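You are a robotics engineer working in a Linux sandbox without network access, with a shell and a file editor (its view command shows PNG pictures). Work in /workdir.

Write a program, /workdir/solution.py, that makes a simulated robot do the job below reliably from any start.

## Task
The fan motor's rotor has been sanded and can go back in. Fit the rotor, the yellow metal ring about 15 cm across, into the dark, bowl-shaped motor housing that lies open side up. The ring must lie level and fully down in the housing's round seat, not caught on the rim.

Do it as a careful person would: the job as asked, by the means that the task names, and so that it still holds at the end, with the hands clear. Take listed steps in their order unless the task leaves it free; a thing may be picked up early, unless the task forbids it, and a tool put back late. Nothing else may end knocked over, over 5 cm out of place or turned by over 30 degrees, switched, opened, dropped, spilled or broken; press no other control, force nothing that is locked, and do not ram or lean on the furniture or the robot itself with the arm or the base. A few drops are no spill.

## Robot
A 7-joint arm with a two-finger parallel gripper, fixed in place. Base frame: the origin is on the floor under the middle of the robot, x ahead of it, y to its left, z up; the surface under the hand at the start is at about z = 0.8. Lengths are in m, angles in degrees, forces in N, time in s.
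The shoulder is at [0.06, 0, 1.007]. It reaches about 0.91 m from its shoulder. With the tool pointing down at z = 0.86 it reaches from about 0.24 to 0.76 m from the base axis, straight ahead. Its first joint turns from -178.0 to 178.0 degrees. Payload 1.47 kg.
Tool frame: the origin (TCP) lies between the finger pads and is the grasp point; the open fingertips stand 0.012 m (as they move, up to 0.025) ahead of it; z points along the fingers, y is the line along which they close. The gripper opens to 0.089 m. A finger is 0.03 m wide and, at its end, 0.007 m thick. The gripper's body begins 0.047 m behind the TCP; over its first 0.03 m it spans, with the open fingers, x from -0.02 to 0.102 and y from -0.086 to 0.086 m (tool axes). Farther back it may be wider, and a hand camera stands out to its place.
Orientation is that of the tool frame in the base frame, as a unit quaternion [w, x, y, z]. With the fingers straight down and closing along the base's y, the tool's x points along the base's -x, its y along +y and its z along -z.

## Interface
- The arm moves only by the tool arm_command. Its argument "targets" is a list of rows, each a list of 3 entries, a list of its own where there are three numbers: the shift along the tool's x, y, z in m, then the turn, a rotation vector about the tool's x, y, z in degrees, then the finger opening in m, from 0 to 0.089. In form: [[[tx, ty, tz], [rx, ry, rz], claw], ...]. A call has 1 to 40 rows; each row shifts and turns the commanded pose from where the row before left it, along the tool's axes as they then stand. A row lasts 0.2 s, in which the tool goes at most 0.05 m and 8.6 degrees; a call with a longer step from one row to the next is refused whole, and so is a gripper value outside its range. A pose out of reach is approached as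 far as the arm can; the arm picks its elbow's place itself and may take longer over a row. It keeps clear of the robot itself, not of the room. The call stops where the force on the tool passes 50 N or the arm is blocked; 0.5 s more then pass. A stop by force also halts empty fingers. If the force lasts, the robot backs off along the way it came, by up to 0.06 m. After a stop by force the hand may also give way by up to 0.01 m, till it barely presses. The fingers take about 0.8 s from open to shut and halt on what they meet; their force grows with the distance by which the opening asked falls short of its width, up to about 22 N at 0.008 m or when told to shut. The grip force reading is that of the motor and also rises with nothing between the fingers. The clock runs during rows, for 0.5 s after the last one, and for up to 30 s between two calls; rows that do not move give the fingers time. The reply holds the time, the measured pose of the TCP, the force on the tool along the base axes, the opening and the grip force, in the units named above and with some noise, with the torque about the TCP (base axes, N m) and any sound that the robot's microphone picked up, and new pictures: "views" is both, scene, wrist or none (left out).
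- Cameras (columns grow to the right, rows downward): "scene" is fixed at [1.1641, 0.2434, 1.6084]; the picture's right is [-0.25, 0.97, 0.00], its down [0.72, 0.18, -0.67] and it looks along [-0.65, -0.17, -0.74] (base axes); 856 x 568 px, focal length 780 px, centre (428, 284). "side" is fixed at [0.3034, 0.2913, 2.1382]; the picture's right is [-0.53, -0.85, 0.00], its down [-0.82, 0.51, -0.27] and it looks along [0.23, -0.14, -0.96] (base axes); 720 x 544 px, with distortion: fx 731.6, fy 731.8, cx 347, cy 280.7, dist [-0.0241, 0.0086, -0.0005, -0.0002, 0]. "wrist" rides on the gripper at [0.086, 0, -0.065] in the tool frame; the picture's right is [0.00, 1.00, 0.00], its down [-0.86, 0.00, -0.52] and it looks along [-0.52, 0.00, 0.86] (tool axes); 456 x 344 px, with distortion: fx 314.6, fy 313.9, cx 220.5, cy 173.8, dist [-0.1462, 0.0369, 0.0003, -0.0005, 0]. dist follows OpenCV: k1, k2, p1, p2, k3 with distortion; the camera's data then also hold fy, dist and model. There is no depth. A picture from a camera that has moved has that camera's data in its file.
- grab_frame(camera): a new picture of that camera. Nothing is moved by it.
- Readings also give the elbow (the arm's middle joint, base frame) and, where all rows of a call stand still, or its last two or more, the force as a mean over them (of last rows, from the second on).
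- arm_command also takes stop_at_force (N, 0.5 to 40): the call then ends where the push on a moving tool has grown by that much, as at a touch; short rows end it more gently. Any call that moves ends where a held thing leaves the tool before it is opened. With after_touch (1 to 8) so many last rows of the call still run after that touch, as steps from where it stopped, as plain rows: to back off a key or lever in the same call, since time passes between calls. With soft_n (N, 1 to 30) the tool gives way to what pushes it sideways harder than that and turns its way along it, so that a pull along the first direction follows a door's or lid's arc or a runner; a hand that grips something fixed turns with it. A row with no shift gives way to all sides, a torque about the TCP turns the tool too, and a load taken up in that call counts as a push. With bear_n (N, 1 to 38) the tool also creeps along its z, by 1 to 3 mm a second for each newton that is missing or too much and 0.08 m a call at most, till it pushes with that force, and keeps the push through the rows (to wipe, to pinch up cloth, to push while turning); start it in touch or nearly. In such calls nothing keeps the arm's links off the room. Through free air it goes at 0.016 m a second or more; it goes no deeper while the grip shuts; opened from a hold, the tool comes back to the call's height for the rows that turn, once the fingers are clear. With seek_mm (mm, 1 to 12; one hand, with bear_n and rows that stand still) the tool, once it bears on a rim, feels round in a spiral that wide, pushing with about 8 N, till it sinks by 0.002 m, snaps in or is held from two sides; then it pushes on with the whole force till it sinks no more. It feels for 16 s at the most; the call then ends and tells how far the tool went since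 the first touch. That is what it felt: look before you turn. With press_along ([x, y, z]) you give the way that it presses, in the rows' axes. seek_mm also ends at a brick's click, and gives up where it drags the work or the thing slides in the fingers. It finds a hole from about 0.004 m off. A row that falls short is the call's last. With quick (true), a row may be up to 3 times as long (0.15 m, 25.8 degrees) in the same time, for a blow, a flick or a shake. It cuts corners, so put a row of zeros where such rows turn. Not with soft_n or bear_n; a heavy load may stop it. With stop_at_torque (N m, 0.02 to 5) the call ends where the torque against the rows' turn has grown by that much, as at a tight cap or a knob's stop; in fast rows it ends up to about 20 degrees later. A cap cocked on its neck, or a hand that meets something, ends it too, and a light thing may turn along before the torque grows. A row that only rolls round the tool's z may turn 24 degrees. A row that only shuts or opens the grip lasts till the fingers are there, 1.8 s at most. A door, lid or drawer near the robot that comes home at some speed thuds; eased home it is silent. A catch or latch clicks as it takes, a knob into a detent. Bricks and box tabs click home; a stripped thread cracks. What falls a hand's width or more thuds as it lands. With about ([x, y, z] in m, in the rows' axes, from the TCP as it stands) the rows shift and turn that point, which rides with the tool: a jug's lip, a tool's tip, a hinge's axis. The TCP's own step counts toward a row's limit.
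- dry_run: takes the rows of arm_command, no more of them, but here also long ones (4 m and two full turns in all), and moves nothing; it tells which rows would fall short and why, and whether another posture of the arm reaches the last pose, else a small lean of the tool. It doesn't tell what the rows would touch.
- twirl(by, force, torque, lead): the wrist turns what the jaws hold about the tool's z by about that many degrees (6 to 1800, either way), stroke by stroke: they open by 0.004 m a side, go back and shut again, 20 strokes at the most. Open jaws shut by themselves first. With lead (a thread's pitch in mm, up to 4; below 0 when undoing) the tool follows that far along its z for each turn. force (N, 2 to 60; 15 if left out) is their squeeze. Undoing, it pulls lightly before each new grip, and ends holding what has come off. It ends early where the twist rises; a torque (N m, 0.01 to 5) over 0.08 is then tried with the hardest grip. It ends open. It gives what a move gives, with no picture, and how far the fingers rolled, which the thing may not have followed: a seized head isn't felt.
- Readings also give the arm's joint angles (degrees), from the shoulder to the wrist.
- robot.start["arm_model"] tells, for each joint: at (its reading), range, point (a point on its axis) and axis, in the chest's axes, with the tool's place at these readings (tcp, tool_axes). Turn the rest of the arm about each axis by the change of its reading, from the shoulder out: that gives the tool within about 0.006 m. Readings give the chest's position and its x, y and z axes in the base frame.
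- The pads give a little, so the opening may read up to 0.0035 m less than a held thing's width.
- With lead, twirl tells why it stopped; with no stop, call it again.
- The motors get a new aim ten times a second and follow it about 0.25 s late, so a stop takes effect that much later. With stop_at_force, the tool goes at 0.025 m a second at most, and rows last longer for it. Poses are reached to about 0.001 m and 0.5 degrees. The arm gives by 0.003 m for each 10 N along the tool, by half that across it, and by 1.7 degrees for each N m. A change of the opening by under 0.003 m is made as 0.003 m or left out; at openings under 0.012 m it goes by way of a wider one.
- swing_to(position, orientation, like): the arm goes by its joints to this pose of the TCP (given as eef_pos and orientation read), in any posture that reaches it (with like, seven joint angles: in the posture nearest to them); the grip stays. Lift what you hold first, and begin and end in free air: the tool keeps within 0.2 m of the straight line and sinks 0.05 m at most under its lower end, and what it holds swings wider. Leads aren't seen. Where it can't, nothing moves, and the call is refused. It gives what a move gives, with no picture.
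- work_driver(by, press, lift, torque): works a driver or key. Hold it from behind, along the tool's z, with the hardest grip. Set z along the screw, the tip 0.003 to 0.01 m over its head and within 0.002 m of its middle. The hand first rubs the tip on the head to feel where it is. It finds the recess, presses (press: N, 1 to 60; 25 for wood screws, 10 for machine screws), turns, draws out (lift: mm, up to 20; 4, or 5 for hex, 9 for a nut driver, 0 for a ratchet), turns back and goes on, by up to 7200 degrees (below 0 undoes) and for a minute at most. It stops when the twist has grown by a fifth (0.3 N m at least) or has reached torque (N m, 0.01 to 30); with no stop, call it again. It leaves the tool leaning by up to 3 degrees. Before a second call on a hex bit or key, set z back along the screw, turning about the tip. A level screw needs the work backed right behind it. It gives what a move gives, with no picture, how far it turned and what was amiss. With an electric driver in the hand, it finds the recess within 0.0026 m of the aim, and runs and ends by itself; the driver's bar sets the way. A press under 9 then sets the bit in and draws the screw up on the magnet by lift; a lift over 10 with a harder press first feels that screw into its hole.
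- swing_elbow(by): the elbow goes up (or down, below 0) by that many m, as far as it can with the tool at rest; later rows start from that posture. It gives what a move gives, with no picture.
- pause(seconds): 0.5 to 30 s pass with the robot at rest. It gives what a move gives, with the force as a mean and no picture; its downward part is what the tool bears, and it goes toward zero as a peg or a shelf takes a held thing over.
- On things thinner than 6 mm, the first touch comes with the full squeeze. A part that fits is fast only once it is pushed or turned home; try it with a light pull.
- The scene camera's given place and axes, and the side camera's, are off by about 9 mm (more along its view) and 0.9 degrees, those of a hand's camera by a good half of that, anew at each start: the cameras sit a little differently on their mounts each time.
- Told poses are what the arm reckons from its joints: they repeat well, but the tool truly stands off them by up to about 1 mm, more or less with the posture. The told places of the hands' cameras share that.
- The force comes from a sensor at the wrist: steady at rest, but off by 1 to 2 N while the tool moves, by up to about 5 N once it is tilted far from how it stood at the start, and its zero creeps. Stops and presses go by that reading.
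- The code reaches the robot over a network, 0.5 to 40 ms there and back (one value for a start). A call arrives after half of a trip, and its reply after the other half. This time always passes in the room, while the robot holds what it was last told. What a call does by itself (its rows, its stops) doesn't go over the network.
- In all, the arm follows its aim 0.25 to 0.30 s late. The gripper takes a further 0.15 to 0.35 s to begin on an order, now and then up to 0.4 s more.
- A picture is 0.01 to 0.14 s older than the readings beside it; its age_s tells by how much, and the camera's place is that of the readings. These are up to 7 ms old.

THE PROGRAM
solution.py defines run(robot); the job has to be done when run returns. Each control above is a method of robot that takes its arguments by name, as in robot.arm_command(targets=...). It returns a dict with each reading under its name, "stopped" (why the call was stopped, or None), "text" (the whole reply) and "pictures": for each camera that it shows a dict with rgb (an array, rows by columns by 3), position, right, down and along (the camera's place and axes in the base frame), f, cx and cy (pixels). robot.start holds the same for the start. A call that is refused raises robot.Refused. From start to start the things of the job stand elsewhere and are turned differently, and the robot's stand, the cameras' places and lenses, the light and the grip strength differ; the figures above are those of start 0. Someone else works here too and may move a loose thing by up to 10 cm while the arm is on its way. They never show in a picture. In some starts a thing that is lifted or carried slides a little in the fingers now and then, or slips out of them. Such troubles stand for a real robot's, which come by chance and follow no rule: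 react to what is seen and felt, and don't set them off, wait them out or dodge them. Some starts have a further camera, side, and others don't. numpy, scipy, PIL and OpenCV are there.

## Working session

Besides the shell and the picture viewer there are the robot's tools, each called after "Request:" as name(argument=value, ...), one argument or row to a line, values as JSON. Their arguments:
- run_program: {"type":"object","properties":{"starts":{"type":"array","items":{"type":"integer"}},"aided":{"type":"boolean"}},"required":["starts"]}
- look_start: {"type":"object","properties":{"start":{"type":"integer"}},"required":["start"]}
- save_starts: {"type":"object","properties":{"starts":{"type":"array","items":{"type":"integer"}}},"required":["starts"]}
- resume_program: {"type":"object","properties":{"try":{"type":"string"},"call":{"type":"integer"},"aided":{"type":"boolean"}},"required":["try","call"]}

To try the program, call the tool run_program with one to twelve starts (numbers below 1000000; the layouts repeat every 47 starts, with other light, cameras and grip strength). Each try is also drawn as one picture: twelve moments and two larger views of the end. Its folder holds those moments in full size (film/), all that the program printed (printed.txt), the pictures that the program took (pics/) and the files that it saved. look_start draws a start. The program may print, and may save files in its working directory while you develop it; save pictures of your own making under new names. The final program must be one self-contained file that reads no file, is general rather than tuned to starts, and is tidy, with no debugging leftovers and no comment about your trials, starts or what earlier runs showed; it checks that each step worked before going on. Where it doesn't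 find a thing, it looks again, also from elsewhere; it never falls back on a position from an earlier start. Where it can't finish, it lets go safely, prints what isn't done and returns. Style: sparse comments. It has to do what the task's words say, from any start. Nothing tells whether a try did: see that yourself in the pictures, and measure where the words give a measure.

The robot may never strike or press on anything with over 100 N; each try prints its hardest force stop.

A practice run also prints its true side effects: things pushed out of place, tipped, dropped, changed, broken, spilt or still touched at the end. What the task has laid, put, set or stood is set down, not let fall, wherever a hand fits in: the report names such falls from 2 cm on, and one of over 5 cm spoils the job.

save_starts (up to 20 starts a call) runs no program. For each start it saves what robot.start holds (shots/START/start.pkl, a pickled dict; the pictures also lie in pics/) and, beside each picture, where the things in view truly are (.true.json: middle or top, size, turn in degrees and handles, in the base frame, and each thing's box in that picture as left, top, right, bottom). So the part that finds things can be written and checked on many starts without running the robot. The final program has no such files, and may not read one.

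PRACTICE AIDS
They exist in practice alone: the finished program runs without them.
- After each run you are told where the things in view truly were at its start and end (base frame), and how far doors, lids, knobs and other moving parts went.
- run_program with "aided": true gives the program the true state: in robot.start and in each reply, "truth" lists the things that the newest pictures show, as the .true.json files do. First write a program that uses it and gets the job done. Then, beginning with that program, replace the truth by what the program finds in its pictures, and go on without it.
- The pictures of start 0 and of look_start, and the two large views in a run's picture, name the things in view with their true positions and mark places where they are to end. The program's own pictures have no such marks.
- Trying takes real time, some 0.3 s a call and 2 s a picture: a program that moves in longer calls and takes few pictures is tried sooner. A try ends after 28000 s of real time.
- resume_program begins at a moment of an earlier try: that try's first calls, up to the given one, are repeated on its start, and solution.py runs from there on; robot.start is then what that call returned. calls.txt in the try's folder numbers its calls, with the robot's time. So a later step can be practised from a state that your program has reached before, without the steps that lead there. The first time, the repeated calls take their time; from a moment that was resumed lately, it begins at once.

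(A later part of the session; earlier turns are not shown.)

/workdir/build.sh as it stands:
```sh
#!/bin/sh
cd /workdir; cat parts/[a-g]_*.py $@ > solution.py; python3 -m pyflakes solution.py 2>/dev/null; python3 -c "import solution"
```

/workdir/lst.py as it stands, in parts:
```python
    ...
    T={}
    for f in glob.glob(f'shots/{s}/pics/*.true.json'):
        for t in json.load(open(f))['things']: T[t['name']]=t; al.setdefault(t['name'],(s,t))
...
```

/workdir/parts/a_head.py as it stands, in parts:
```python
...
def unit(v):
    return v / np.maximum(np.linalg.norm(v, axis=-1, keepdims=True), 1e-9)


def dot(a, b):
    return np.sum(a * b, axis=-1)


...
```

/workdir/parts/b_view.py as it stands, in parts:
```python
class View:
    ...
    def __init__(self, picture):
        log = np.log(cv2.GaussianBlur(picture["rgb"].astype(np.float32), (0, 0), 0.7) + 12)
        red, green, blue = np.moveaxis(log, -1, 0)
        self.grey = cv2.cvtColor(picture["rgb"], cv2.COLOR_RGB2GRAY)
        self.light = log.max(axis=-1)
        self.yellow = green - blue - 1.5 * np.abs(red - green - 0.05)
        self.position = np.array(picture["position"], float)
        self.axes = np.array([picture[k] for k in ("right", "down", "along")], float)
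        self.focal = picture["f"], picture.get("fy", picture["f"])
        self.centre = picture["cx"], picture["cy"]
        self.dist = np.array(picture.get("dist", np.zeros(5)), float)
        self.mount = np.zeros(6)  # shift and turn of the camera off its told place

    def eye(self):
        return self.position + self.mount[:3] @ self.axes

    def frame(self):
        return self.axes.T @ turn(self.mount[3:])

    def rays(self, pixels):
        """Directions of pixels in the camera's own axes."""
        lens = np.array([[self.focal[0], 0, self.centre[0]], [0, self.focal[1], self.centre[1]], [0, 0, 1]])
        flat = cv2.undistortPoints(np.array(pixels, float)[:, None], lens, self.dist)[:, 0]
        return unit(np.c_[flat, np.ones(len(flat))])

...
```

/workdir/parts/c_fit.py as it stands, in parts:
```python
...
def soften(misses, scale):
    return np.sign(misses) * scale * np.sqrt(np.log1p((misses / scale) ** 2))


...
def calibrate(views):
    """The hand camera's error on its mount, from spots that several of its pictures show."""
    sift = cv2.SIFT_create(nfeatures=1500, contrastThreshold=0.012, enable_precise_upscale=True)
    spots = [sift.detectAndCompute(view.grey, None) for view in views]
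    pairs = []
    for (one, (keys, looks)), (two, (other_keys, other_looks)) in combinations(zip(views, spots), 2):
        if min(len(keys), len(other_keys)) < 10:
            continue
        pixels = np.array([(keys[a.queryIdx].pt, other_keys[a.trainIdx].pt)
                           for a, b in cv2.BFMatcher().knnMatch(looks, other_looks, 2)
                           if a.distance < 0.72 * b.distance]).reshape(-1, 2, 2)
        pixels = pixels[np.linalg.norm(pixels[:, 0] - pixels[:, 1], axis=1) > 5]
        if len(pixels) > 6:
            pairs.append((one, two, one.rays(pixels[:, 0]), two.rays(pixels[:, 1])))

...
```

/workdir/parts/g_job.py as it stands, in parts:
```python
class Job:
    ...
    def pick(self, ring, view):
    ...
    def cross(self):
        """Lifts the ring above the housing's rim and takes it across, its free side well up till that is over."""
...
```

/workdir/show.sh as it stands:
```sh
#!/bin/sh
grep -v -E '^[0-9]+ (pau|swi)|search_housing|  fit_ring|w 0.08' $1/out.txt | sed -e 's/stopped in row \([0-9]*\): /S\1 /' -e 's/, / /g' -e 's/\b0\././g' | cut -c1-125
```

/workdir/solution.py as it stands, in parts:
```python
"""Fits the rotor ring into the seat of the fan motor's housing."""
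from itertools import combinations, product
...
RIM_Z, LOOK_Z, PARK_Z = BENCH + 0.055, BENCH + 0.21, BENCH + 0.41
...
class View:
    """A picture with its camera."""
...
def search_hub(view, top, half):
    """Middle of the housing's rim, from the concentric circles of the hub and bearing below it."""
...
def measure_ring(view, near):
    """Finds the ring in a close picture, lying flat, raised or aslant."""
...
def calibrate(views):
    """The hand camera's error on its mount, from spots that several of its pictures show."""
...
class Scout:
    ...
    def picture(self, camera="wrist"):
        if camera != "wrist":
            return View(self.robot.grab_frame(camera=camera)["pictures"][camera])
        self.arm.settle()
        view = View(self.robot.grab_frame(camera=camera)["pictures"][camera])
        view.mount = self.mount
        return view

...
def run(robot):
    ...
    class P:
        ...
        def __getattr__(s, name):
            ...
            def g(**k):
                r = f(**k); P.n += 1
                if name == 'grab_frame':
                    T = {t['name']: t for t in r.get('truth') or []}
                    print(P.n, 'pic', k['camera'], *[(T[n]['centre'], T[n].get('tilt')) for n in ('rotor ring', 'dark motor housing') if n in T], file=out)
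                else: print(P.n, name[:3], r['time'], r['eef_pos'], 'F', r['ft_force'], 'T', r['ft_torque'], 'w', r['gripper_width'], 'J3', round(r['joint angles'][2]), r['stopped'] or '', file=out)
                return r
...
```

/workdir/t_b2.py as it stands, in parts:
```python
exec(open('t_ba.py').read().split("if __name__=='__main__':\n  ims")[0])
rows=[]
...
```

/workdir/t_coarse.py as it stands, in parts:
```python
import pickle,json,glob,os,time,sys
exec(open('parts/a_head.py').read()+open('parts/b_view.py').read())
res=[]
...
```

```bash
cd /workdir && cat > t_cal.py <<'E'
import sys,glob,json,numpy as np,cv2,importlib
from solution import *
np.set_printoptions(suppress=True,precision=1,linewidth=220)
def load(f):
    d=json.load(open(f[:-3]+'json')); d['rgb']=cv2.imread(f)[...,::-1].copy(); return View(d)
def wrists(run):
    return sorted(glob.glob(run+'/pics/*_wrist.png'),key=lambda f:int(f.split('/')[-1].split('_')[0]))[1:]
def truth(run):
    s=int(run.split('start')[1])%47; T={}
    for f in glob.glob(f'shots/{s}/pics/*.true.json'):
        T.update({t['name']:t for t in json.load(open(f))['things']})
    return np.array(T['dark motor housing']['centre'][:2]+[RIM_Z]),np.array(T['rotor ring']['centre'])
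def kinds(run):
    out=[];last=''
    for l in open(run+'/out.txt'):
        if l.startswith('>'): last=l.split()[1]
        if 'pic wrist' in l: out.append(last)
    return out
if __name__=='__main__':
  for run in sorted(glob.glob('runs/01[46]_*')):
    try: K=kinds(run)
    except FileNotFoundError: continue
    fs=wrists(run); H,R=truth(run); V=[load(f) for f in fs[:8]]
    ins=load(fs[K.index('insert')]) if 'insert' in K else None
    for n in (6,8):
        m=calibrate(V[:n]); e=[]
        for v in V[:4]+([ins] if ins else []):
            v.mount=m; e.append((search_hub(v,H,0.012)[0]-H)[:2]*1e3)
        print(run[5:],n,m*1e3,*e)
E
./build.sh; python3 t_cal.py
```

```text
014_start0 6 [ 0.5 -1.4 11.2 -1.   4.4 -2. ] [ 0.2 -1. ] [ 0.4 -0.8] [ 0.1 -1. ] [ 0.2 -1. ] [ -7.  -12.7]
014_start0 8 [ 0.3 -1.6 11.4 -1.1  4.8 -1.9] [ 0.3 -1.1] [ 0.3 -1. ] [ 0.2 -1. ] [ 0.2 -0.9] [ -6.9 -12.8]Traceback (most recent call last):
  File "/workdir/t_cal.py", line 23, in <module>
    fs=wrists(run); H,R=truth(run); V=[load(f) for f in fs[:8]]
                        ~~~~~^^^^^
  File "/workdir/t_cal.py", line 12, in truth
    return np.array(T['dark motor housing']['centre'][:2]+[RIM_Z]),np.array(T['rotor ring']['centre'])
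                    ~^^^^^^^^^^^^^^^^^^^^^^
KeyError: 'dark motor housing'
```

```bash
cd /workdir && python3 - <<'E'
import re
s=open('t_cal.py').read()
s=s.replace("""    return np.array(T['dark motor housing']['centre'][:2]+[RIM_Z]),np.array(T['rotor ring']['centre'])""","""    return np.array(T['rotor seat of the housing']['top'][:2]+[RIM_Z]),np.array(T['rotor ring']['centre'])""")
open('t_cal.py','w').write(s)
E
python3 t_cal.py
```

```text
014_start0 6 [ 0.5 -1.4 11.2 -1.   4.4 -2. ] [ 0.2 -1. ] [ 0.4 -0.8] [ 0.1 -1. ] [ 0.2 -1. ] [ -7.  -12.7]
014_start0 8 [ 0.3 -1.6 11.4 -1.1  4.8 -1.9] [ 0.3 -1.1] [ 0.3 -1. ] [ 0.2 -1. ] [ 0.2 -0.9] [ -6.9 -12.8]
014_start15 6 [-0.9 -0.6  1.1  5.9  0.8 -6.5] [-1.1  0.3] [-0.5  0.1] [-1.   0.4] [-0.5 -0.4] [-9. -9.]
014_start15 8 [-0.9 -1.1  1.6  5.5  1.3 -7.8] [-0.9  0.1] [-0.6 -0.1] [-0.7  0.2] [-0.5 -0.2] [-9.2 -9.4]
014_start3 6 [ 1.8 -0.4  1.   0.7 -1.3  3.9] [0.4 0. ] [0.6 0.1] [0.4 0.1] [0.2 0.2] [3.7 3.6]
014_start3 8 [ 1.8 -0.2  0.8  0.7 -1.5  4. ] [0.3 0.2] [0.6 0.2] [0.3 0.2] [0.1 0.1] [3.7 3.8]
014_start6 6 [ 5.3  0.4 -2.  -0.3 -2.1  1.9] [-0.3 -0.8] [-0.2 -0.8] [-0.2 -0.8] [-0.5 -0.6] [-12.4  -7. ]
014_start6 8 [ 5.  -0.  -1.6 -1.2 -0.7 -0.9] [-0.2 -0.9] [-0.2 -0.9] [-0.1 -0.9] [-0.5 -0.4] [-10.3  -9.7]
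016_start100 6 [-1.6 -4.7 -1.9 -7.8 -1.1 -4.3] [1.6 0.6] [0.7 0.3] [1.6 0.7] [0.2 2. ] [ 0.5 -0.4]
016_start100 8 [-1.1 -4.  -3.3 -7.6 -3.6  0.4] [1.1 0.8] [0.8 0.8] [1.1 0.9] [0.3 1.5] [0.7 0.5]
016_start101 6 [ -2.4  -1.4   3.8  -3.7 -11.9  -4. ] [-0.5  0.5] [-0.6  0.5] [-0.5  0.6] [-0.2  0.9] [-0.5  0.6]
016_start101 8 [ -2.2  -1.1   3.1  -3.5 -13.   -1.4] [-0.4  0.6] [-0.5  0.5] [-0.5  0.7] [-0.3  0.9] [-0.3  0.3]
016_start102 6 [-2.  -1.1 -6.9 -0.9  5.7 -2.2] [-0.2 -0.6] [-0.4  0.1] [ 0.1 -0.5] [1.4 0.6] [-0.8  0.1]
016_start102 8 [-1.3 -0.9 -7.8 -1.4  3.4  0.5] [-0.1 -0.4] [-0.1  0.2] [ 0.1 -0.1] [1.2 0.5] [-0.6  0. ]
016_start103 6 [-6.7 -4.5  3.5 -6.3 -7.2  9.7] [-1.2 -0.5] [-0.9 -0.6] [-1.2 -0.4] [-1.2 -0.1] [-1.4 -0.8]
016_start103 8 [-6.6 -3.7  2.8 -4.9 -8.3 12.8] [-1.3 -0.2] [-0.7 -0.3] [-1.4 -0.3] [-1.1 -0.4] [-1.2 -0.2]
016_start104 6 [-4.  -4.7  4.7 -1.4  1.4  3.7] [0.6 0.2] [0.5 0. ] [0.5 0.1] [0.2 0.1] [0.7 0.2]
016_start104 8 [-4.  -4.3  4.5 -0.5  1.4  4.5] [0.7 0.3] [0.6 0. ] [0.5 0.2] [0. 0.] [1.1 0.1]
016_start105 6 [-1.5  1.1 14.1 -0.  -4.1  3.2] [-2.4 -2. ] [-2.5 -2. ] [-2.5 -2. ] [-2.1 -1.9] [-1.7 -1.2]
016_start105 8 [-1.5  1.2 13.8 -0.1 -4.3  4.5] [-2.3 -2. ] [-2.5 -2. ] [-2.4 -1.9] [-2.2 -1.9] [-1.5 -1.3]
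016_start167 6 [ 8.5 -0.8 10.5  3.8  9.9 -7.3] [-2.1 -0.9] [-1.6 -0.2] [-1.2 -1. ] [-0.5  0.1] [-2.7 -0.3]
016_start167 8 [ 8.2 -0.2  9.9  4.4 10.2 -5.9] [-1.8 -0.7] [-1.4 -0.2] [-1.2 -0.7] [-0.8  0.2] [-2.  -0.5]
016_start214 6 [ -4.2   0.   12.6 -12.8  17.2 -29.1] [-1.4 -2.6] [-1.5 -1.4] [-0.1 -2.1] [ 1.6 -1.1] [-3.3 -0.7]
016_start214 8 [ -2.5   0.    7.  -13.6   6.3  -2.3] [-0.5 -2.7] [-1.8 -1.1] [ 0.9 -1.9] [ 2.4 -0.5] [-2.9 -3.2]
```

```bash
cd /workdir && cat > t_cal2.py <<'E'
from t_cal import *
def matches(views):
    sift = cv2.SIFT_create(nfeatures=1500, contrastThreshold=0.012, enable_precise_upscale=True)
    spots = [sift.detectAndCompute(view.grey, None) for view in views]
    pairs = []
    for (one, (keys, looks)), (two, (other_keys, other_looks)) in combinations(zip(views, spots), 2):
        pixels = np.array([(keys[a.queryIdx].pt, other_keys[a.trainIdx].pt)
                           for a, b in cv2.BFMatcher().knnMatch(looks, other_looks, 2)
                           if a.distance < 0.72 * b.distance]).reshape(-1, 2, 2)
        pixels = pixels[np.linalg.norm(pixels[:, 0] - pixels[:, 1], axis=1) > 5]
        if len(pixels) > 6:
            pairs.append((one, two, one.rays(pixels[:, 0]), two.rays(pixels[:, 1])))
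    return pairs
for run in ('runs/016_start214','runs/016_start167','runs/016_start104'):
    V=[load(f) for f in wrists(run)[:8]]; m=calibrate(V); print(run,m*1e3)
    for one,two,a,b in matches(V):
        a, b, base = a @ one.frame().T, b @ two.frame().T, unit(two.eye() - one.eye())
        spread = np.linalg.norm(np.c_[np.cross(a, base), np.cross(b, base)], axis=1)
        e=one.focal[0] * (np.cross(a, b) @ base) / (spread + 1e-9)
        n=np.cross(a,b); t=dot(np.cross(two.eye()-one.eye(),b),n)/dot(n,n); z=one.eye()[2]+t*a[:,2]
        g=np.abs(e)<4
        print(V.index(one),V.index(two),len(e),g.sum(),(np.abs(e)<0.7).sum(),np.percentile(e[g],[25,50,75]) if g.any() else '', np.percentile(z[g],[10,25,50,75])*1e3-800 if g.any() else '')
E
python3 t_cal2.py
```

```text
runs/016_start214 [ -2.5   0.    7.  -13.6   6.3  -2.3]
0 1 126 98 74 [0.2 0.5 0.6] [-4.1 -3.1 -1.6 15.1]
0 2 268 254 189 [-0.2  0.1  0.6] [-15.8  -4.3  12.2  25.9]
0 3 63 46 30 [-0.8 -0.5  0.2] [-5.2 -4.6 -3.8 -1.3]
0 4 18 5 4 [-0.6 -0.6 -0.6] [1.3 1.4 1.5 1.8]
0 5 22 10 9 [-0.6 -0.6 -0.5] [0.9 1.2 1.5 1.8]
0 6 13 0 0  
0 7 11 0 0  
1 2 74 61 21 [0.6 1.  1.2] [-5.5 -5.1 -3.6  4.9]
1 3 67 54 26 [-0.8 -0.6 -0.3] [-6.2 -5.9 -5.5 -5.2]
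1 4 9 3 2 [0.3 0.6 0.7] [1.7 2.  2.6 3.5]
1 5 9 2 1 [0.4 0.5 0.6] [2.4 2.8 3.5 4.2]
1 6 15 0 0  
1 7 7 0 0  
2 3 46 37 19 [-0.8  0.2  0.4] [-3.  -2.5  0.9  1.4]
2 4 43 33 33 [-0.2 -0.   0. ] [-1.2  0.9  1.8  2.1]
2 5 56 40 38 [-0.2  0.   0.2] [-1.3 -0.7  1.8  2.1]
2 6 18 4 2 [-1.1 -0.8 -0.4] [-157.2  -54.6    2.6    2.8]
2 7 8 1 0 [-0.7 -0.7 -0.7] [-165.6 -165.6 -165.6 -165.6]
3 4 15 4 3 [0.1 0.3 0.6] [1.8 1.9 2.3 7.2]
3 5 28 6 1 [-1.8  0.6  2.6] [-5.9 -1.5  1.8  2.6]
3 6 29 17 17 [-0.2 -0.1 -0. ] [2.6 2.8 2.9 3. ]
3 7 9 0 0  
4 5 14 14 14 [0. 0. 0.] [311.5 311.5 311.5 311.5]
4 6 31 21 2 [-1.4 -1.4 -1. ] [-1.7 -1.5 -1.1  1.6]
4 7 12 8 0 [-1.5 -1.3 -1.1] [-1.4 -1.2  0.9  1. ]
5 6 34 19 2 [-1.5 -1.3 -1.1] [-1.9 -1.6 -1.4  1.6]
5 7 13 9 0 [-1.7 -1.5 -1.4] [-1.4 -1.2  1.   1.2]
6 7 109 100 40 [-0.8 -0.4  0.8] [-2.8 -1.5 -0.6  0. ]
runs/016_start167 [ 8.2 -0.2  9.9  4.4 10.2 -5.9]
0 1 101 84 77 [-0.4 -0.2 -0.1] [-3.2 -2.  -1.6  0. ]
0 2 225 208 191 [-0.1 -0.   0.1] [-3.1 -2.2 -0.6  1.7]
0 3 63 51 48 [0.  0.1 0.2] [-1.9 -1.6 -1.4  2.1]
0 4 28 14 14 [-0.2 -0.2 -0. ] [-0.8 -0.7  1.9  2.5]
0 5 32 21 18 [-0.2 -0.  -0. ] [-0.7 -0.4  2.5  2.8]
0 6 15 0 0  
0 7 8 0 0  
1 2 67 48 43 [-0.3 -0.1  0. ] [-2.4 -2.  -1.2 -0.5]
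1 3 62 46 42 [-0.1 -0.   0.1] [-1.4 -1.2 -0.8 21.8]
1 4 17 2 0 [0.  0.8 1.6] [-0.2  1.5  4.3  7.1]
1 5 19 1 0 [-1.1 -1.1 -1.1] [29.8 29.8 29.8 29.8]
1 6 17 0 0  
1 7 11 0 0  
2 3 89 76 71 [0.  0.2 0.3] [-1.5 -1.2  2.4  2.8]
2 4 36 23 22 [-0.1 -0.   0.1] [-0.6  1.6  2.4  2.8]
2 5 50 36 34 [-0.1  0.   0.2] [-0.7 -0.2  2.3  3.1]
2 6 20 6 6 [-0.4 -0.3 -0.2] [2.8 3.2 3.3 3.3]
2 7 11 0 0  
3 4 27 4 3 [0.  0.  0.3] [ 2.9  2.9  3.3 14.8]
3 5 19 6 5 [0.2 0.4 0.5] [-6.4 -3.4  1.   2.6]
3 6 30 9 8 [-0.   0.1  0.2] [-88.4   3.1   3.2   3.2]
3 7 9 0 0  
4 5 16 7 4 [-0.6 -0.1  0.4] [292.2 301.8 310.3 325.2]
4 6 31 24 22 [-0.1 -0.   0. ] [-0.4 -0.3 -0.2 -0. ]
4 7 19 10 9 [-0.2 -0.   0.1] [-0.5 -0.4 -0.2 -0.2]
5 6 35 25 24 [-0.1  0.   0.2] [-0.3 -0.1  0.   3.2]
5 7 20 9 9 [0.  0.1 0.2] [-0.2 -0.1  0.   2.9]
6 7 213 204 198 [-0.2 -0.   0.1] [0.8 2.6 3.1 3.5]
runs/016_start104 [-4.  -4.3  4.5 -0.5  1.4  4.5]
0 1 102 74 67 [-0.1 -0.   0.1] [-0.7  0.2  0.7  1.7]
0 2 166 154 149 [-0.1  0.   0.1] [-0.4  0.2  0.6  3.4]
0 3 63 54 49 [-0.   0.1  0.3] [0.4 0.7 1.  2.9]
0 4 38 25 25 [-0.  0.  0.] [0.2 0.3 3.4 3.8]
0 5 33 23 23 [-0.   0.   0.1] [0.3 3.  3.6 3.7]
0 6 13 2 1 [-1.  -0.9 -0.7] [-453.9 -414.3 -348.3 -282.2]
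0 7 12 0 0  
1 2 97 82 76 [-0.1 -0.   0.1] [-0.1  0.3  0.7  2.9]
1 3 110 91 86 [-0.2 -0.   0. ] [0.8 0.9 1.1 1.4]
1 4 19 7 6 [-0.3 -0.2 -0.1] [-0.5  0.9  1.9 10.6]
1 5 19 10 9 [-0.4 -0.2  0.1] [-0.3  1.8  2.4  3.5]
1 6 16 0 0  
1 7 8 0 0  
2 3 130 117 109 [-0.1  0.1  0.2] [0.5 0.9 1.7 4. ]
2 4 61 54 54 [-0.1 -0.   0.1] [0.2 0.5 3.2 3.7]
2 5 64 55 53 [-0.1  0.   0.1] [0.3 1.5 3.4 3.9]
2 6 29 21 19 [-0.2 -0.1  0.1] [3.9 4.  4.1 4.1]
2 7 7 0 0  
3 4 9 2 2 [0.  0.1 0.1] [1.1 1.5 2.3 3.1]
3 5 18 5 5 [0.  0.1 0.2] [0.6 0.8 2.1 3.9]
3 6 30 14 12 [-0.5  0.   0.1] [-272.     3.9    4.     4.1]
3 7 12 0 0  
4 5 16 6 0 [-1.4  1.4  1.8] [266.6 282.5 307.7 337.6]
4 6 31 27 27 [-0.1 -0.   0.1] [0.3 0.4 0.5 0.6]
4 7 16 6 6 [-0.1 -0.   0.1] [0.4 0.4 2.1 3.7]
5 6 28 17 16 [-0.   0.   0.1] [0.4 0.5 0.5 0.6]
5 7 13 3 3 [-0.2 -0.1 -0.1] [-123.3  -76.9    0.5    0.5]
6 7 180 168 165 [-0.1 -0.   0.1] [2.5 3.5 4.  4.3]
```

```bash
cd /workdir && cat > t_cal3.py <<'E'
from t_cal import *
exec(open('t_cal2.py').read().split('for run in')[0])
def solve(V,P,x0,free=0,plane=0):
    def gaps(mount):
        for v in V: v.mount=mount[:6]
        out=[]
        for one,two,a,b in P:
            a, b, base = a @ one.frame().T, b @ two.frame().T, unit(two.eye() - one.eye())
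            spread = np.linalg.norm(np.c_[np.cross(a, base), np.cross(b, base)], axis=1)
            out.append(one.focal[0] * (np.cross(a, b) @ base) / (spread + 1e-9))
        return np.concatenate(out)
    play=np.repeat([0.008, 0.015], 3); x=x0
    for s in (5,2,0.6):
        r=least_squares(lambda x: np.r_[soften(gaps(x), s), x / play], x, x_scale=0.01); x=r.x
        print('   ',s,x*1e3,r.nfev,r.status,round(r.cost,1),(np.abs(gaps(x))<0.4).sum())
    return x
run='runs/016_start214'
V=[load(f) for f in wrists(run)[:8]]; P=matches(V)
solve(V,P,np.zeros(6))
P2=[p for p in P if np.linalg.norm(p[0].position-p[1].position)>0.02]
solve(V,P2,np.zeros(6))
for k in range(8):
    print(k); solve(V,[p for p in P2 if V[k] not in p[:2]],np.zeros(6))
E
python3 t_cal3.py | grep -v '^    [52] '
```

```text
    0.6 [ -2.5   0.    7.  -13.6   6.3  -2.3] 14 3 615.3 311
    0.6 [-1.6  5.9  5.3 -2.7  3.4 -3.7] 6 2 538.1 703
0
    0.6 [-1.3  5.9  5.3 -2.5  2.4 -3.7] 7 2 357.3 349
1
    0.6 [-0.9  6.1  4.8 -3.   1.5 -4.2] 5 2 390.8 535
2
    0.6 [-1.7  5.2  6.1 -2.9  3.4 -3.7] 6 2 391.2 331
3
    0.6 [-1.6  5.7  5.6 -2.6  3.5 -2.1] 7 2 389.2 576
4
    0.6 [-1.6  5.9  5.3 -2.6  3.4 -3.7] 6 2 449.3 640
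5
    0.6 [-1.7  5.8  5.5 -2.7  3.5 -3.7] 7 2 411.5 629
6
    0.6 [-2.4  5.9  5.9 -2.5  5.8 -5.3] 9 2 388.7 575
7
    0.6 [-2.2  6.2  5.3 -2.1  4.8 -3.5] 7 2 446.1 612
```

```bash
cd /workdir && python3 - <<'E'
s=open('parts/c_fit.py').read()
s=s.replace("if min(len(keys), len(other_keys)) < 10:","if min(len(keys), len(other_keys)) < 10 or np.linalg.norm(one.position - two.position) < 0.04:")
open('parts/c_fit.py','w').write(s)
E
./build.sh; python3 t_cal.py | grep -v 014_
```

```text
016_start100 6 [-1.6 -4.7 -1.9 -7.8 -1.1 -4.3] [1.6 0.6] [0.7 0.3] [1.6 0.7] [0.2 2. ] [ 0.5 -0.4]
016_start100 8 [-1.1 -4.  -3.3 -7.6 -3.6  0.4] [1.1 0.8] [0.8 0.8] [1.1 0.9] [0.3 1.5] [0.7 0.5]
016_start101 6 [ -2.4  -1.3   3.7  -3.7 -12.   -3.9] [-0.5  0.5] [-0.6  0.5] [-0.5  0.6] [-0.2  0.9] [-0.5  0.6]
016_start101 8 [ -2.2  -1.2   3.2  -3.4 -13.   -1.4] [-0.4  0.6] [-0.6  0.5] [-0.5  0.6] [-0.2  0.9] [-0.4  0.4]
016_start102 6 [-1.9 -1.1 -6.9 -0.8  5.6 -2.1] [-0.2 -0.6] [-0.3  0.1] [ 0.1 -0.5] [1.4 0.6] [-0.8  0.1]
016_start102 8 [-1.3 -0.9 -7.8 -1.4  3.4  0.5] [-0.1 -0.4] [-0.1  0.2] [ 0.1 -0.1] [1.2 0.5] [-0.6  0. ]
016_start103 6 [-6.7 -4.5  3.5 -6.3 -7.2  9.7] [-1.2 -0.5] [-0.9 -0.6] [-1.2 -0.4] [-1.2 -0.1] [-1.4 -0.8]
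016_start103 8 [-6.6 -3.7  2.8 -4.9 -8.3 12.8] [-1.3 -0.2] [-0.7 -0.3] [-1.4 -0.3] [-1.1 -0.4] [-1.2 -0.2]
016_start104 6 [-4.  -4.7  4.7 -1.4  1.4  3.8] [0.6 0.2] [0.5 0. ] [0.5 0.1] [0.2 0.1] [0.7 0.2]
016_start104 8 [-4.  -4.3  4.5 -0.5  1.4  4.5] [0.7 0.3] [0.6 0. ] [0.5 0.2] [0. 0.] [1.1 0.1]
016_start105 6 [-1.5  1.1 14.1 -0.  -4.1  3.2] [-2.4 -2. ] [-2.5 -2. ] [-2.5 -2. ] [-2.1 -1.9] [-1.7 -1.2]
016_start105 8 [-1.5  1.2 13.8 -0.1 -4.3  4.5] [-2.3 -2. ] [-2.5 -2. ] [-2.4 -1.9] [-2.2 -1.9] [-1.5 -1.3]
016_start167 6 [ 8.5 -0.7 10.5  3.8  9.8 -7.2] [-2.  -0.9] [-1.6 -0.2] [-1.2 -1. ] [-0.5  0.1] [-2.7 -0.3]
016_start167 8 [ 8.2 -0.2  9.9  4.4 10.2 -5.9] [-1.8 -0.7] [-1.4 -0.2] [-1.2 -0.7] [-0.8  0.2] [-2.  -0.5]
016_start214 6 [-2.2  6.2  5.4 -2.1  4.9 -3.7] [ 0.8 -0.2] [ 1.2 -1. ] [ 1.  -0.1] [-0.3 -1.2] [ 2.  -0.9]
016_start214 8 [-1.6  5.9  5.3 -2.7  3.4 -3.7] [ 0.7 -0.3] [ 1.  -0.8] [ 1.  -0.1] [-0.1 -1.3] [ 1.6 -0.8]
```

```bash
cd /workdir && cat > t_gl.py <<'E'
from t_cal import *
rows=[]
for run in sorted(glob.glob('runs/0*')):
    for f in wrists(run)[:40]:
        im=cv2.imread(f); rows.append(((im[...,1:].min(axis=2)>243).mean(),f))
rows.sort(reverse=True)
seen=set(); pick=[]
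for s,f in rows:
    r=f.split('/')[1].split('start')[1]
    if r not in seen: seen.add(r); pick.append(f); print(round(s,3),f)
    if len(pick)==5: break
pick+=['runs/016_start214/pics/127_wrist.png']
out=[]
for f in pick:
    v=load(f); im=cv2.imread(f)
    y=cv2.cvtColor(np.clip(v.yellow*200+60,0,255).astype(np.uint8),cv2.COLOR_GRAY2BGR); y[im[...,1:].min(axis=2)>243,2]=255
    out.append(np.hstack([im,y]))
cv2.imwrite('/tmp/m.png',np.vstack([np.hstack(out[i:i+2]) for i in (0,2,4)]))
E
python3 t_gl.py
```

```text
0.119 runs/016_start167/pics/018_wrist.png
0.086 runs/016_start214/pics/100_wrist.png
0.024 runs/006_start9/pics/025_wrist.png
0.022 runs/015_start4/pics/159_wrist.png
0.018 runs/016_start104/pics/010_wrist.png
```

View /tmp/m.png

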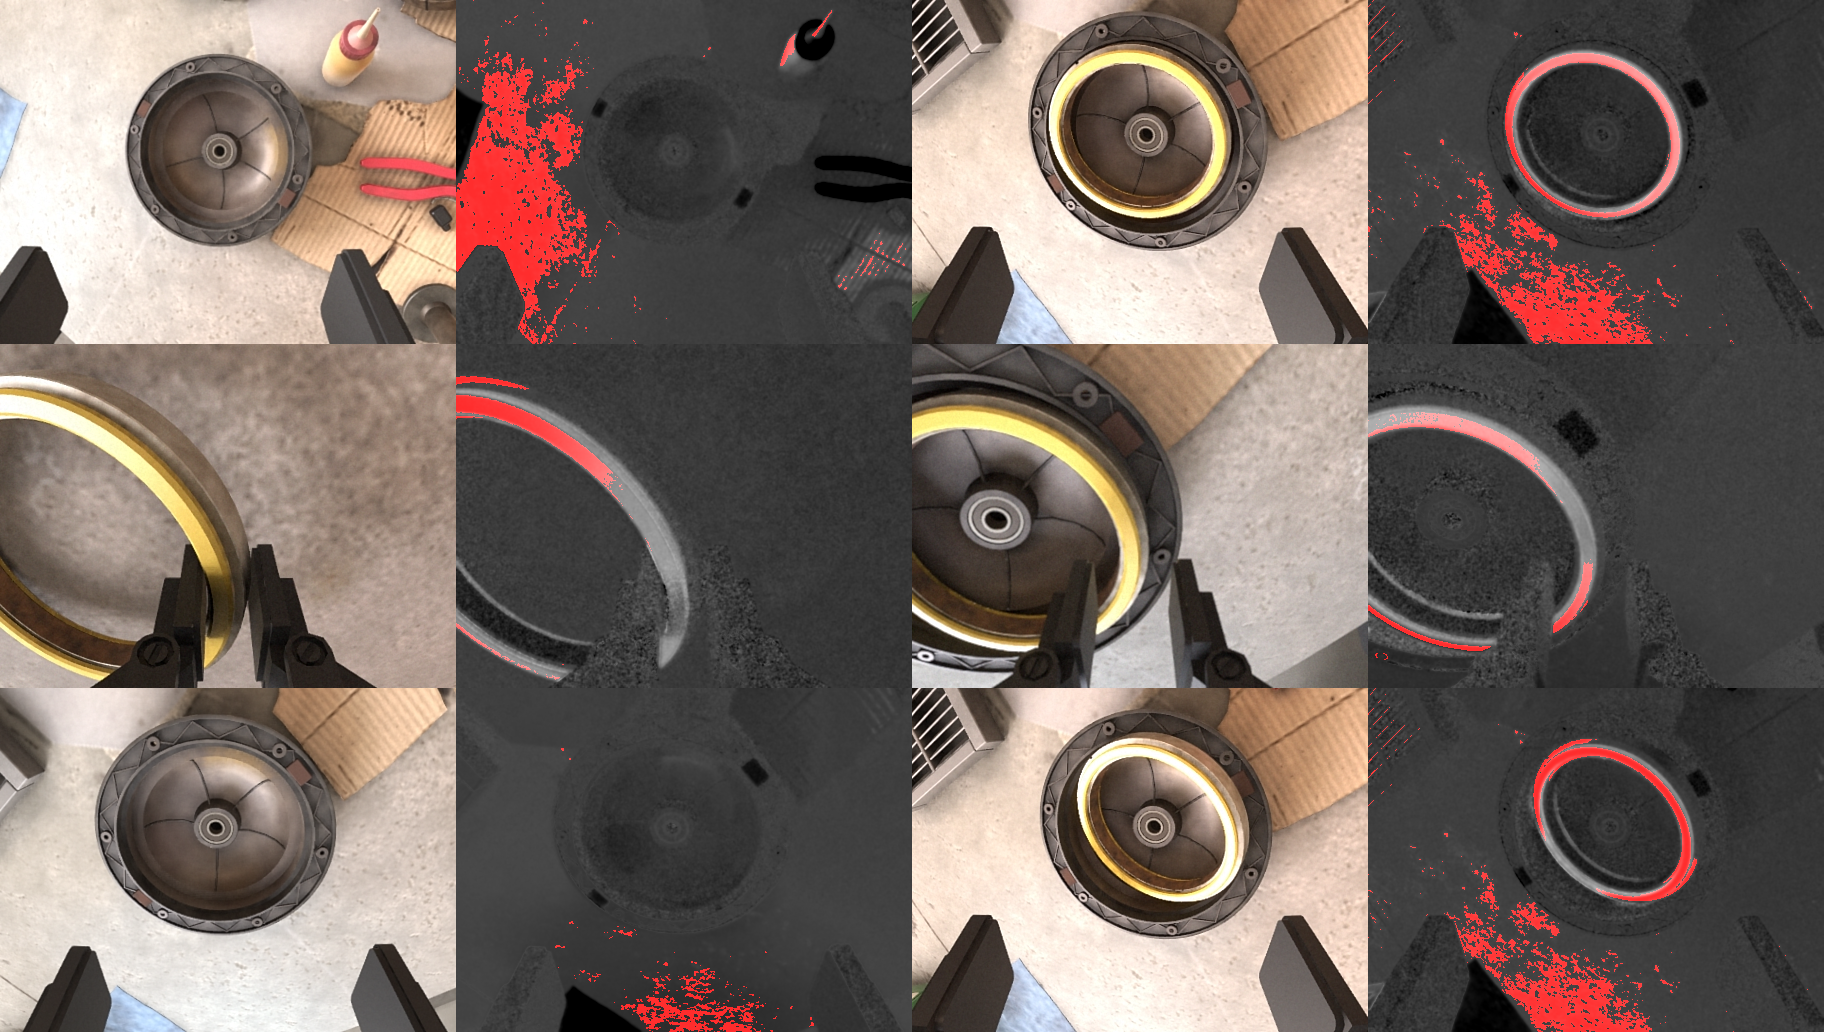

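```bash
cd /workdir && cp solution.py /tmp/old_solution.py && python3 - <<'E'
s=open('parts/b_view.py').read()
s=s.replace("""        self.yellow = green - blue - 1.5 * np.abs(red - green - 0.05)
""","""        yellow = green - blue - 1.5 * np.abs(red - green - 0.05)
        glare = cv2.dilate(picture["rgb"][..., :2].min(axis=-1), np.ones((2, 2))) > 248
        self.yellow = np.where(glare, np.maximum(yellow, 0.8 * cv2.dilate(yellow, np.ones((21, 21)))), yellow)
""")
open('parts/b_view.py','w').write(s)
E
cat > t_gl2.py <<'E'
from t_cal import *
import re,ast
def variant(v,rgb,k):
    log = np.log(cv2.GaussianBlur(rgb.astype(np.float32), (0, 0), 0.7) + 12)
    red, green, blue = np.moveaxis(log, -1, 0)
    y= green - blue - 1.5 * np.abs(red - green - 0.05)
    if k is None: v.yellow=y; return
    d,th,f,w=k
    g=cv2.dilate(rgb[..., :2].min(axis=-1), np.ones((d, d))) > th
    v.yellow=np.where(g,np.maximum(y,f*cv2.dilate(y,np.ones((w,w)))),y)
cases=[]
for run in ['runs/016_start214']+sorted(glob.glob('runs/015_*')):
    fs=wrists(run); m=calibrate([load(f) for f in fs[:8]])
    L=open(run+'/out.txt').read().split('\n'); I=[i for i,l in enumerate(L) if 'pic wrist' in l]; n=0
    for f,i in zip(fs,I):
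        if not any('measure_ring' in l for l in L[i+1:i+6] if True) or 'pic' in L[i+1] or 'search' in L[i+1]: continue
        if '214' in run:
            if int(f.split('/')[-1].split('_')[0])<120: continue
            T=[0.562,-0.577,0.849]
        else: T=ast.literal_eval(re.search(r'\(\[.*?\]',L[i]).group(0)[1:])
        cases.append((f,m,np.array(T))); n+=1
        if n>=(3 if '214' in run else 6): break
for f,m,T in cases:
    v=load(f); v.mount=m; rgb=cv2.imread(f)[...,::-1]; o=[]
    for k in (None,(1,248,.8,21),(3,248,.8,21),(1,240,.8,21)):
        variant(v,rgb,k); r,s=measure_ring(v,T); o.append('%.2f %-16s'%(s,np.round((r.centre-T)*1e3).astype(int)))
    print(f[5:16],f[-14:-10],*o)
E
./build.sh; time python3 t_gl2.py
```

```text
016_start21 /123 0.23 [-18  -9  21]    0.93 [1 0 0]          0.85 [0 0 2]          0.88 [1 0 0]         
016_start21 /130 0.46 [-1  0  0]       0.96 [1 0 1]          0.93 [1 0 2]          0.98 [1 0 1]         
016_start21 /134 0.23 [-16 -13  19]    0.88 [1 1 0]          0.88 [0 0 2]          0.83 [ 1  1 -1]      
015_start26 /035 1.00 [0 0 1]          1.00 [0 0 1]          1.00 [0 0 1]          1.00 [0 0 1]         
015_start26 /074 0.97 [ 1 -1  0]       0.98 [ 1 -1  0]       1.00 [ 1 -1  0]       1.00 [ 1 -1  0]      
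015_start26 /103 1.00 [0 0 0]          1.00 [0 0 0]          1.00 [0 0 0]          1.00 [0 0 0]         
015_start26 /129 0.96 [ 0  0 -1]       0.97 [0 0 0]          0.95 [0 0 0]          0.96 [0 0 0]         
015_start26 /154 0.94 [0 0 0]          0.95 [0 0 0]          0.93 [0 0 0]          0.94 [0 0 0]         
015_start26 /178 0.97 [ 1  0 -1]       0.97 [ 1  0 -1]       0.93 [1 0 0]          0.95 [1 0 0]         
015_start4/ /035 1.00 [-1 -1  1]       1.00 [-1 -1  1]       1.00 [-1 -1  1]       1.00 [-1 -1  1]      
015_start4/ /075 0.96 [ 0 -1  0]       1.00 [ 0 -1  0]       1.00 [ 0 -1  0]       1.00 [ 0 -1  0]      
015_start4/ /104 0.97 [-1 -1  0]       0.97 [-1 -1  0]       0.99 [-1 -1  1]       0.97 [-1 -1  0]      
015_start4/ /133 0.94 [-1 -1  0]       0.94 [-1 -1  0]       0.93 [-1 -1  0]       0.94 [-1 -1  0]      
015_start4/ /154 0.88 [-1 -1  0]       0.97 [-1 -1  0]       0.95 [-1 -1  0]       0.96 [-1 -1  0]      
015_start4/ /176 0.82 [-1  0  0]       0.97 [-1  0  1]       0.96 [-1  0  1]       0.98 [-1  0  1]      
015_start5/ /034 1.00 [-1  1  0]       1.00 [-1  1  0]       1.00 [-1  1  0]       1.00 [-1  1  0]      
015_start5/ /074 0.99 [-1  1 -1]       0.99 [-1  1 -1]       0.99 [-1  1 -1]       1.00 [-1  1 -1]      
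015_start5/ /098 0.98 [0 1 0]          0.98 [0 1 0]          0.98 [0 1 0]          0.98 [0 1 0]         
015_start5/ /127 1.00 [-1  1  0]       1.00 [-1  1  0]       1.00 [-1  1  0]       1.00 [-1  1  0]      
015_start5/ /154 1.00 [-1  0  0]       1.00 [-1  0  0]       1.00 [-1  0  0]       1.00 [-1  0  0]      
015_start5/ /175 1.00 [ 0  1 -1]       1.00 [ 0  1 -1]       1.00 [ 0  1 -1]       1.00 [ 0  1 -1]      
015_start7/ /034 1.00 [0 0 1]          1.00 [0 0 1]          1.00 [0 0 1]          1.00 [0 0 1]         
015_start7/ /074 0.95 [ 1  0 -1]       1.00 [ 1  0 -1]       1.00 [ 1 -1  0]       1.00 [ 1 -1 -1]      
015_start7/ /103 1.00 [-1  0  1]       1.00 [-1  0  1]       1.00 [-1  0  1]       1.00 [-1  0  1]      
015_start7/ /131 1.00 [0 0 0]          1.00 [0 0 0]          1.00 [0 0 0]          1.00 [0 0 0]         
015_start7/ /152 1.00 [0 0 0]          1.00 [0 0 0]          1.00 [0 0 0]          1.00 [0 0 0]         
015_start7/ /182 1.00 [0 1 0]          1.00 [0 1 0]          1.00 [0 1 0]          1.00 [0 1 0]         
015_start73 /035 1.00 [-3  1  1]       1.00 [-3  1  1]       1.00 [-3  1  1]       1.00 [-3  1  1]      
015_start73 /074 1.00 [-2  0  0]       1.00 [-2  0  0]       1.00 [-2  0  0]       1.00 [-2  0  0]      
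015_start73 /104 1.00 [-2  0  0]       0.98 [-2  0  0]       0.96 [-2  0  0]       0.97 [-2  0  0]      
015_start73 /130 0.89 [-1  0 -1]       0.96 [-1  0  0]       0.92 [-1  0  0]       0.93 [-1  0  0]      
015_start73 /156 1.00 [-1  0  0]       0.98 [-1  0  0]       0.96 [-2  0  0]       0.97 [-2  0  0]      
015_start73 /180 0.96 [-2  0 -1]       0.97 [-2  0  0]       0.93 [-2  0  0]       0.97 [-2  0  0]      
real	0m38.417s
user	0m43.537s
sys	0m0.412s
```

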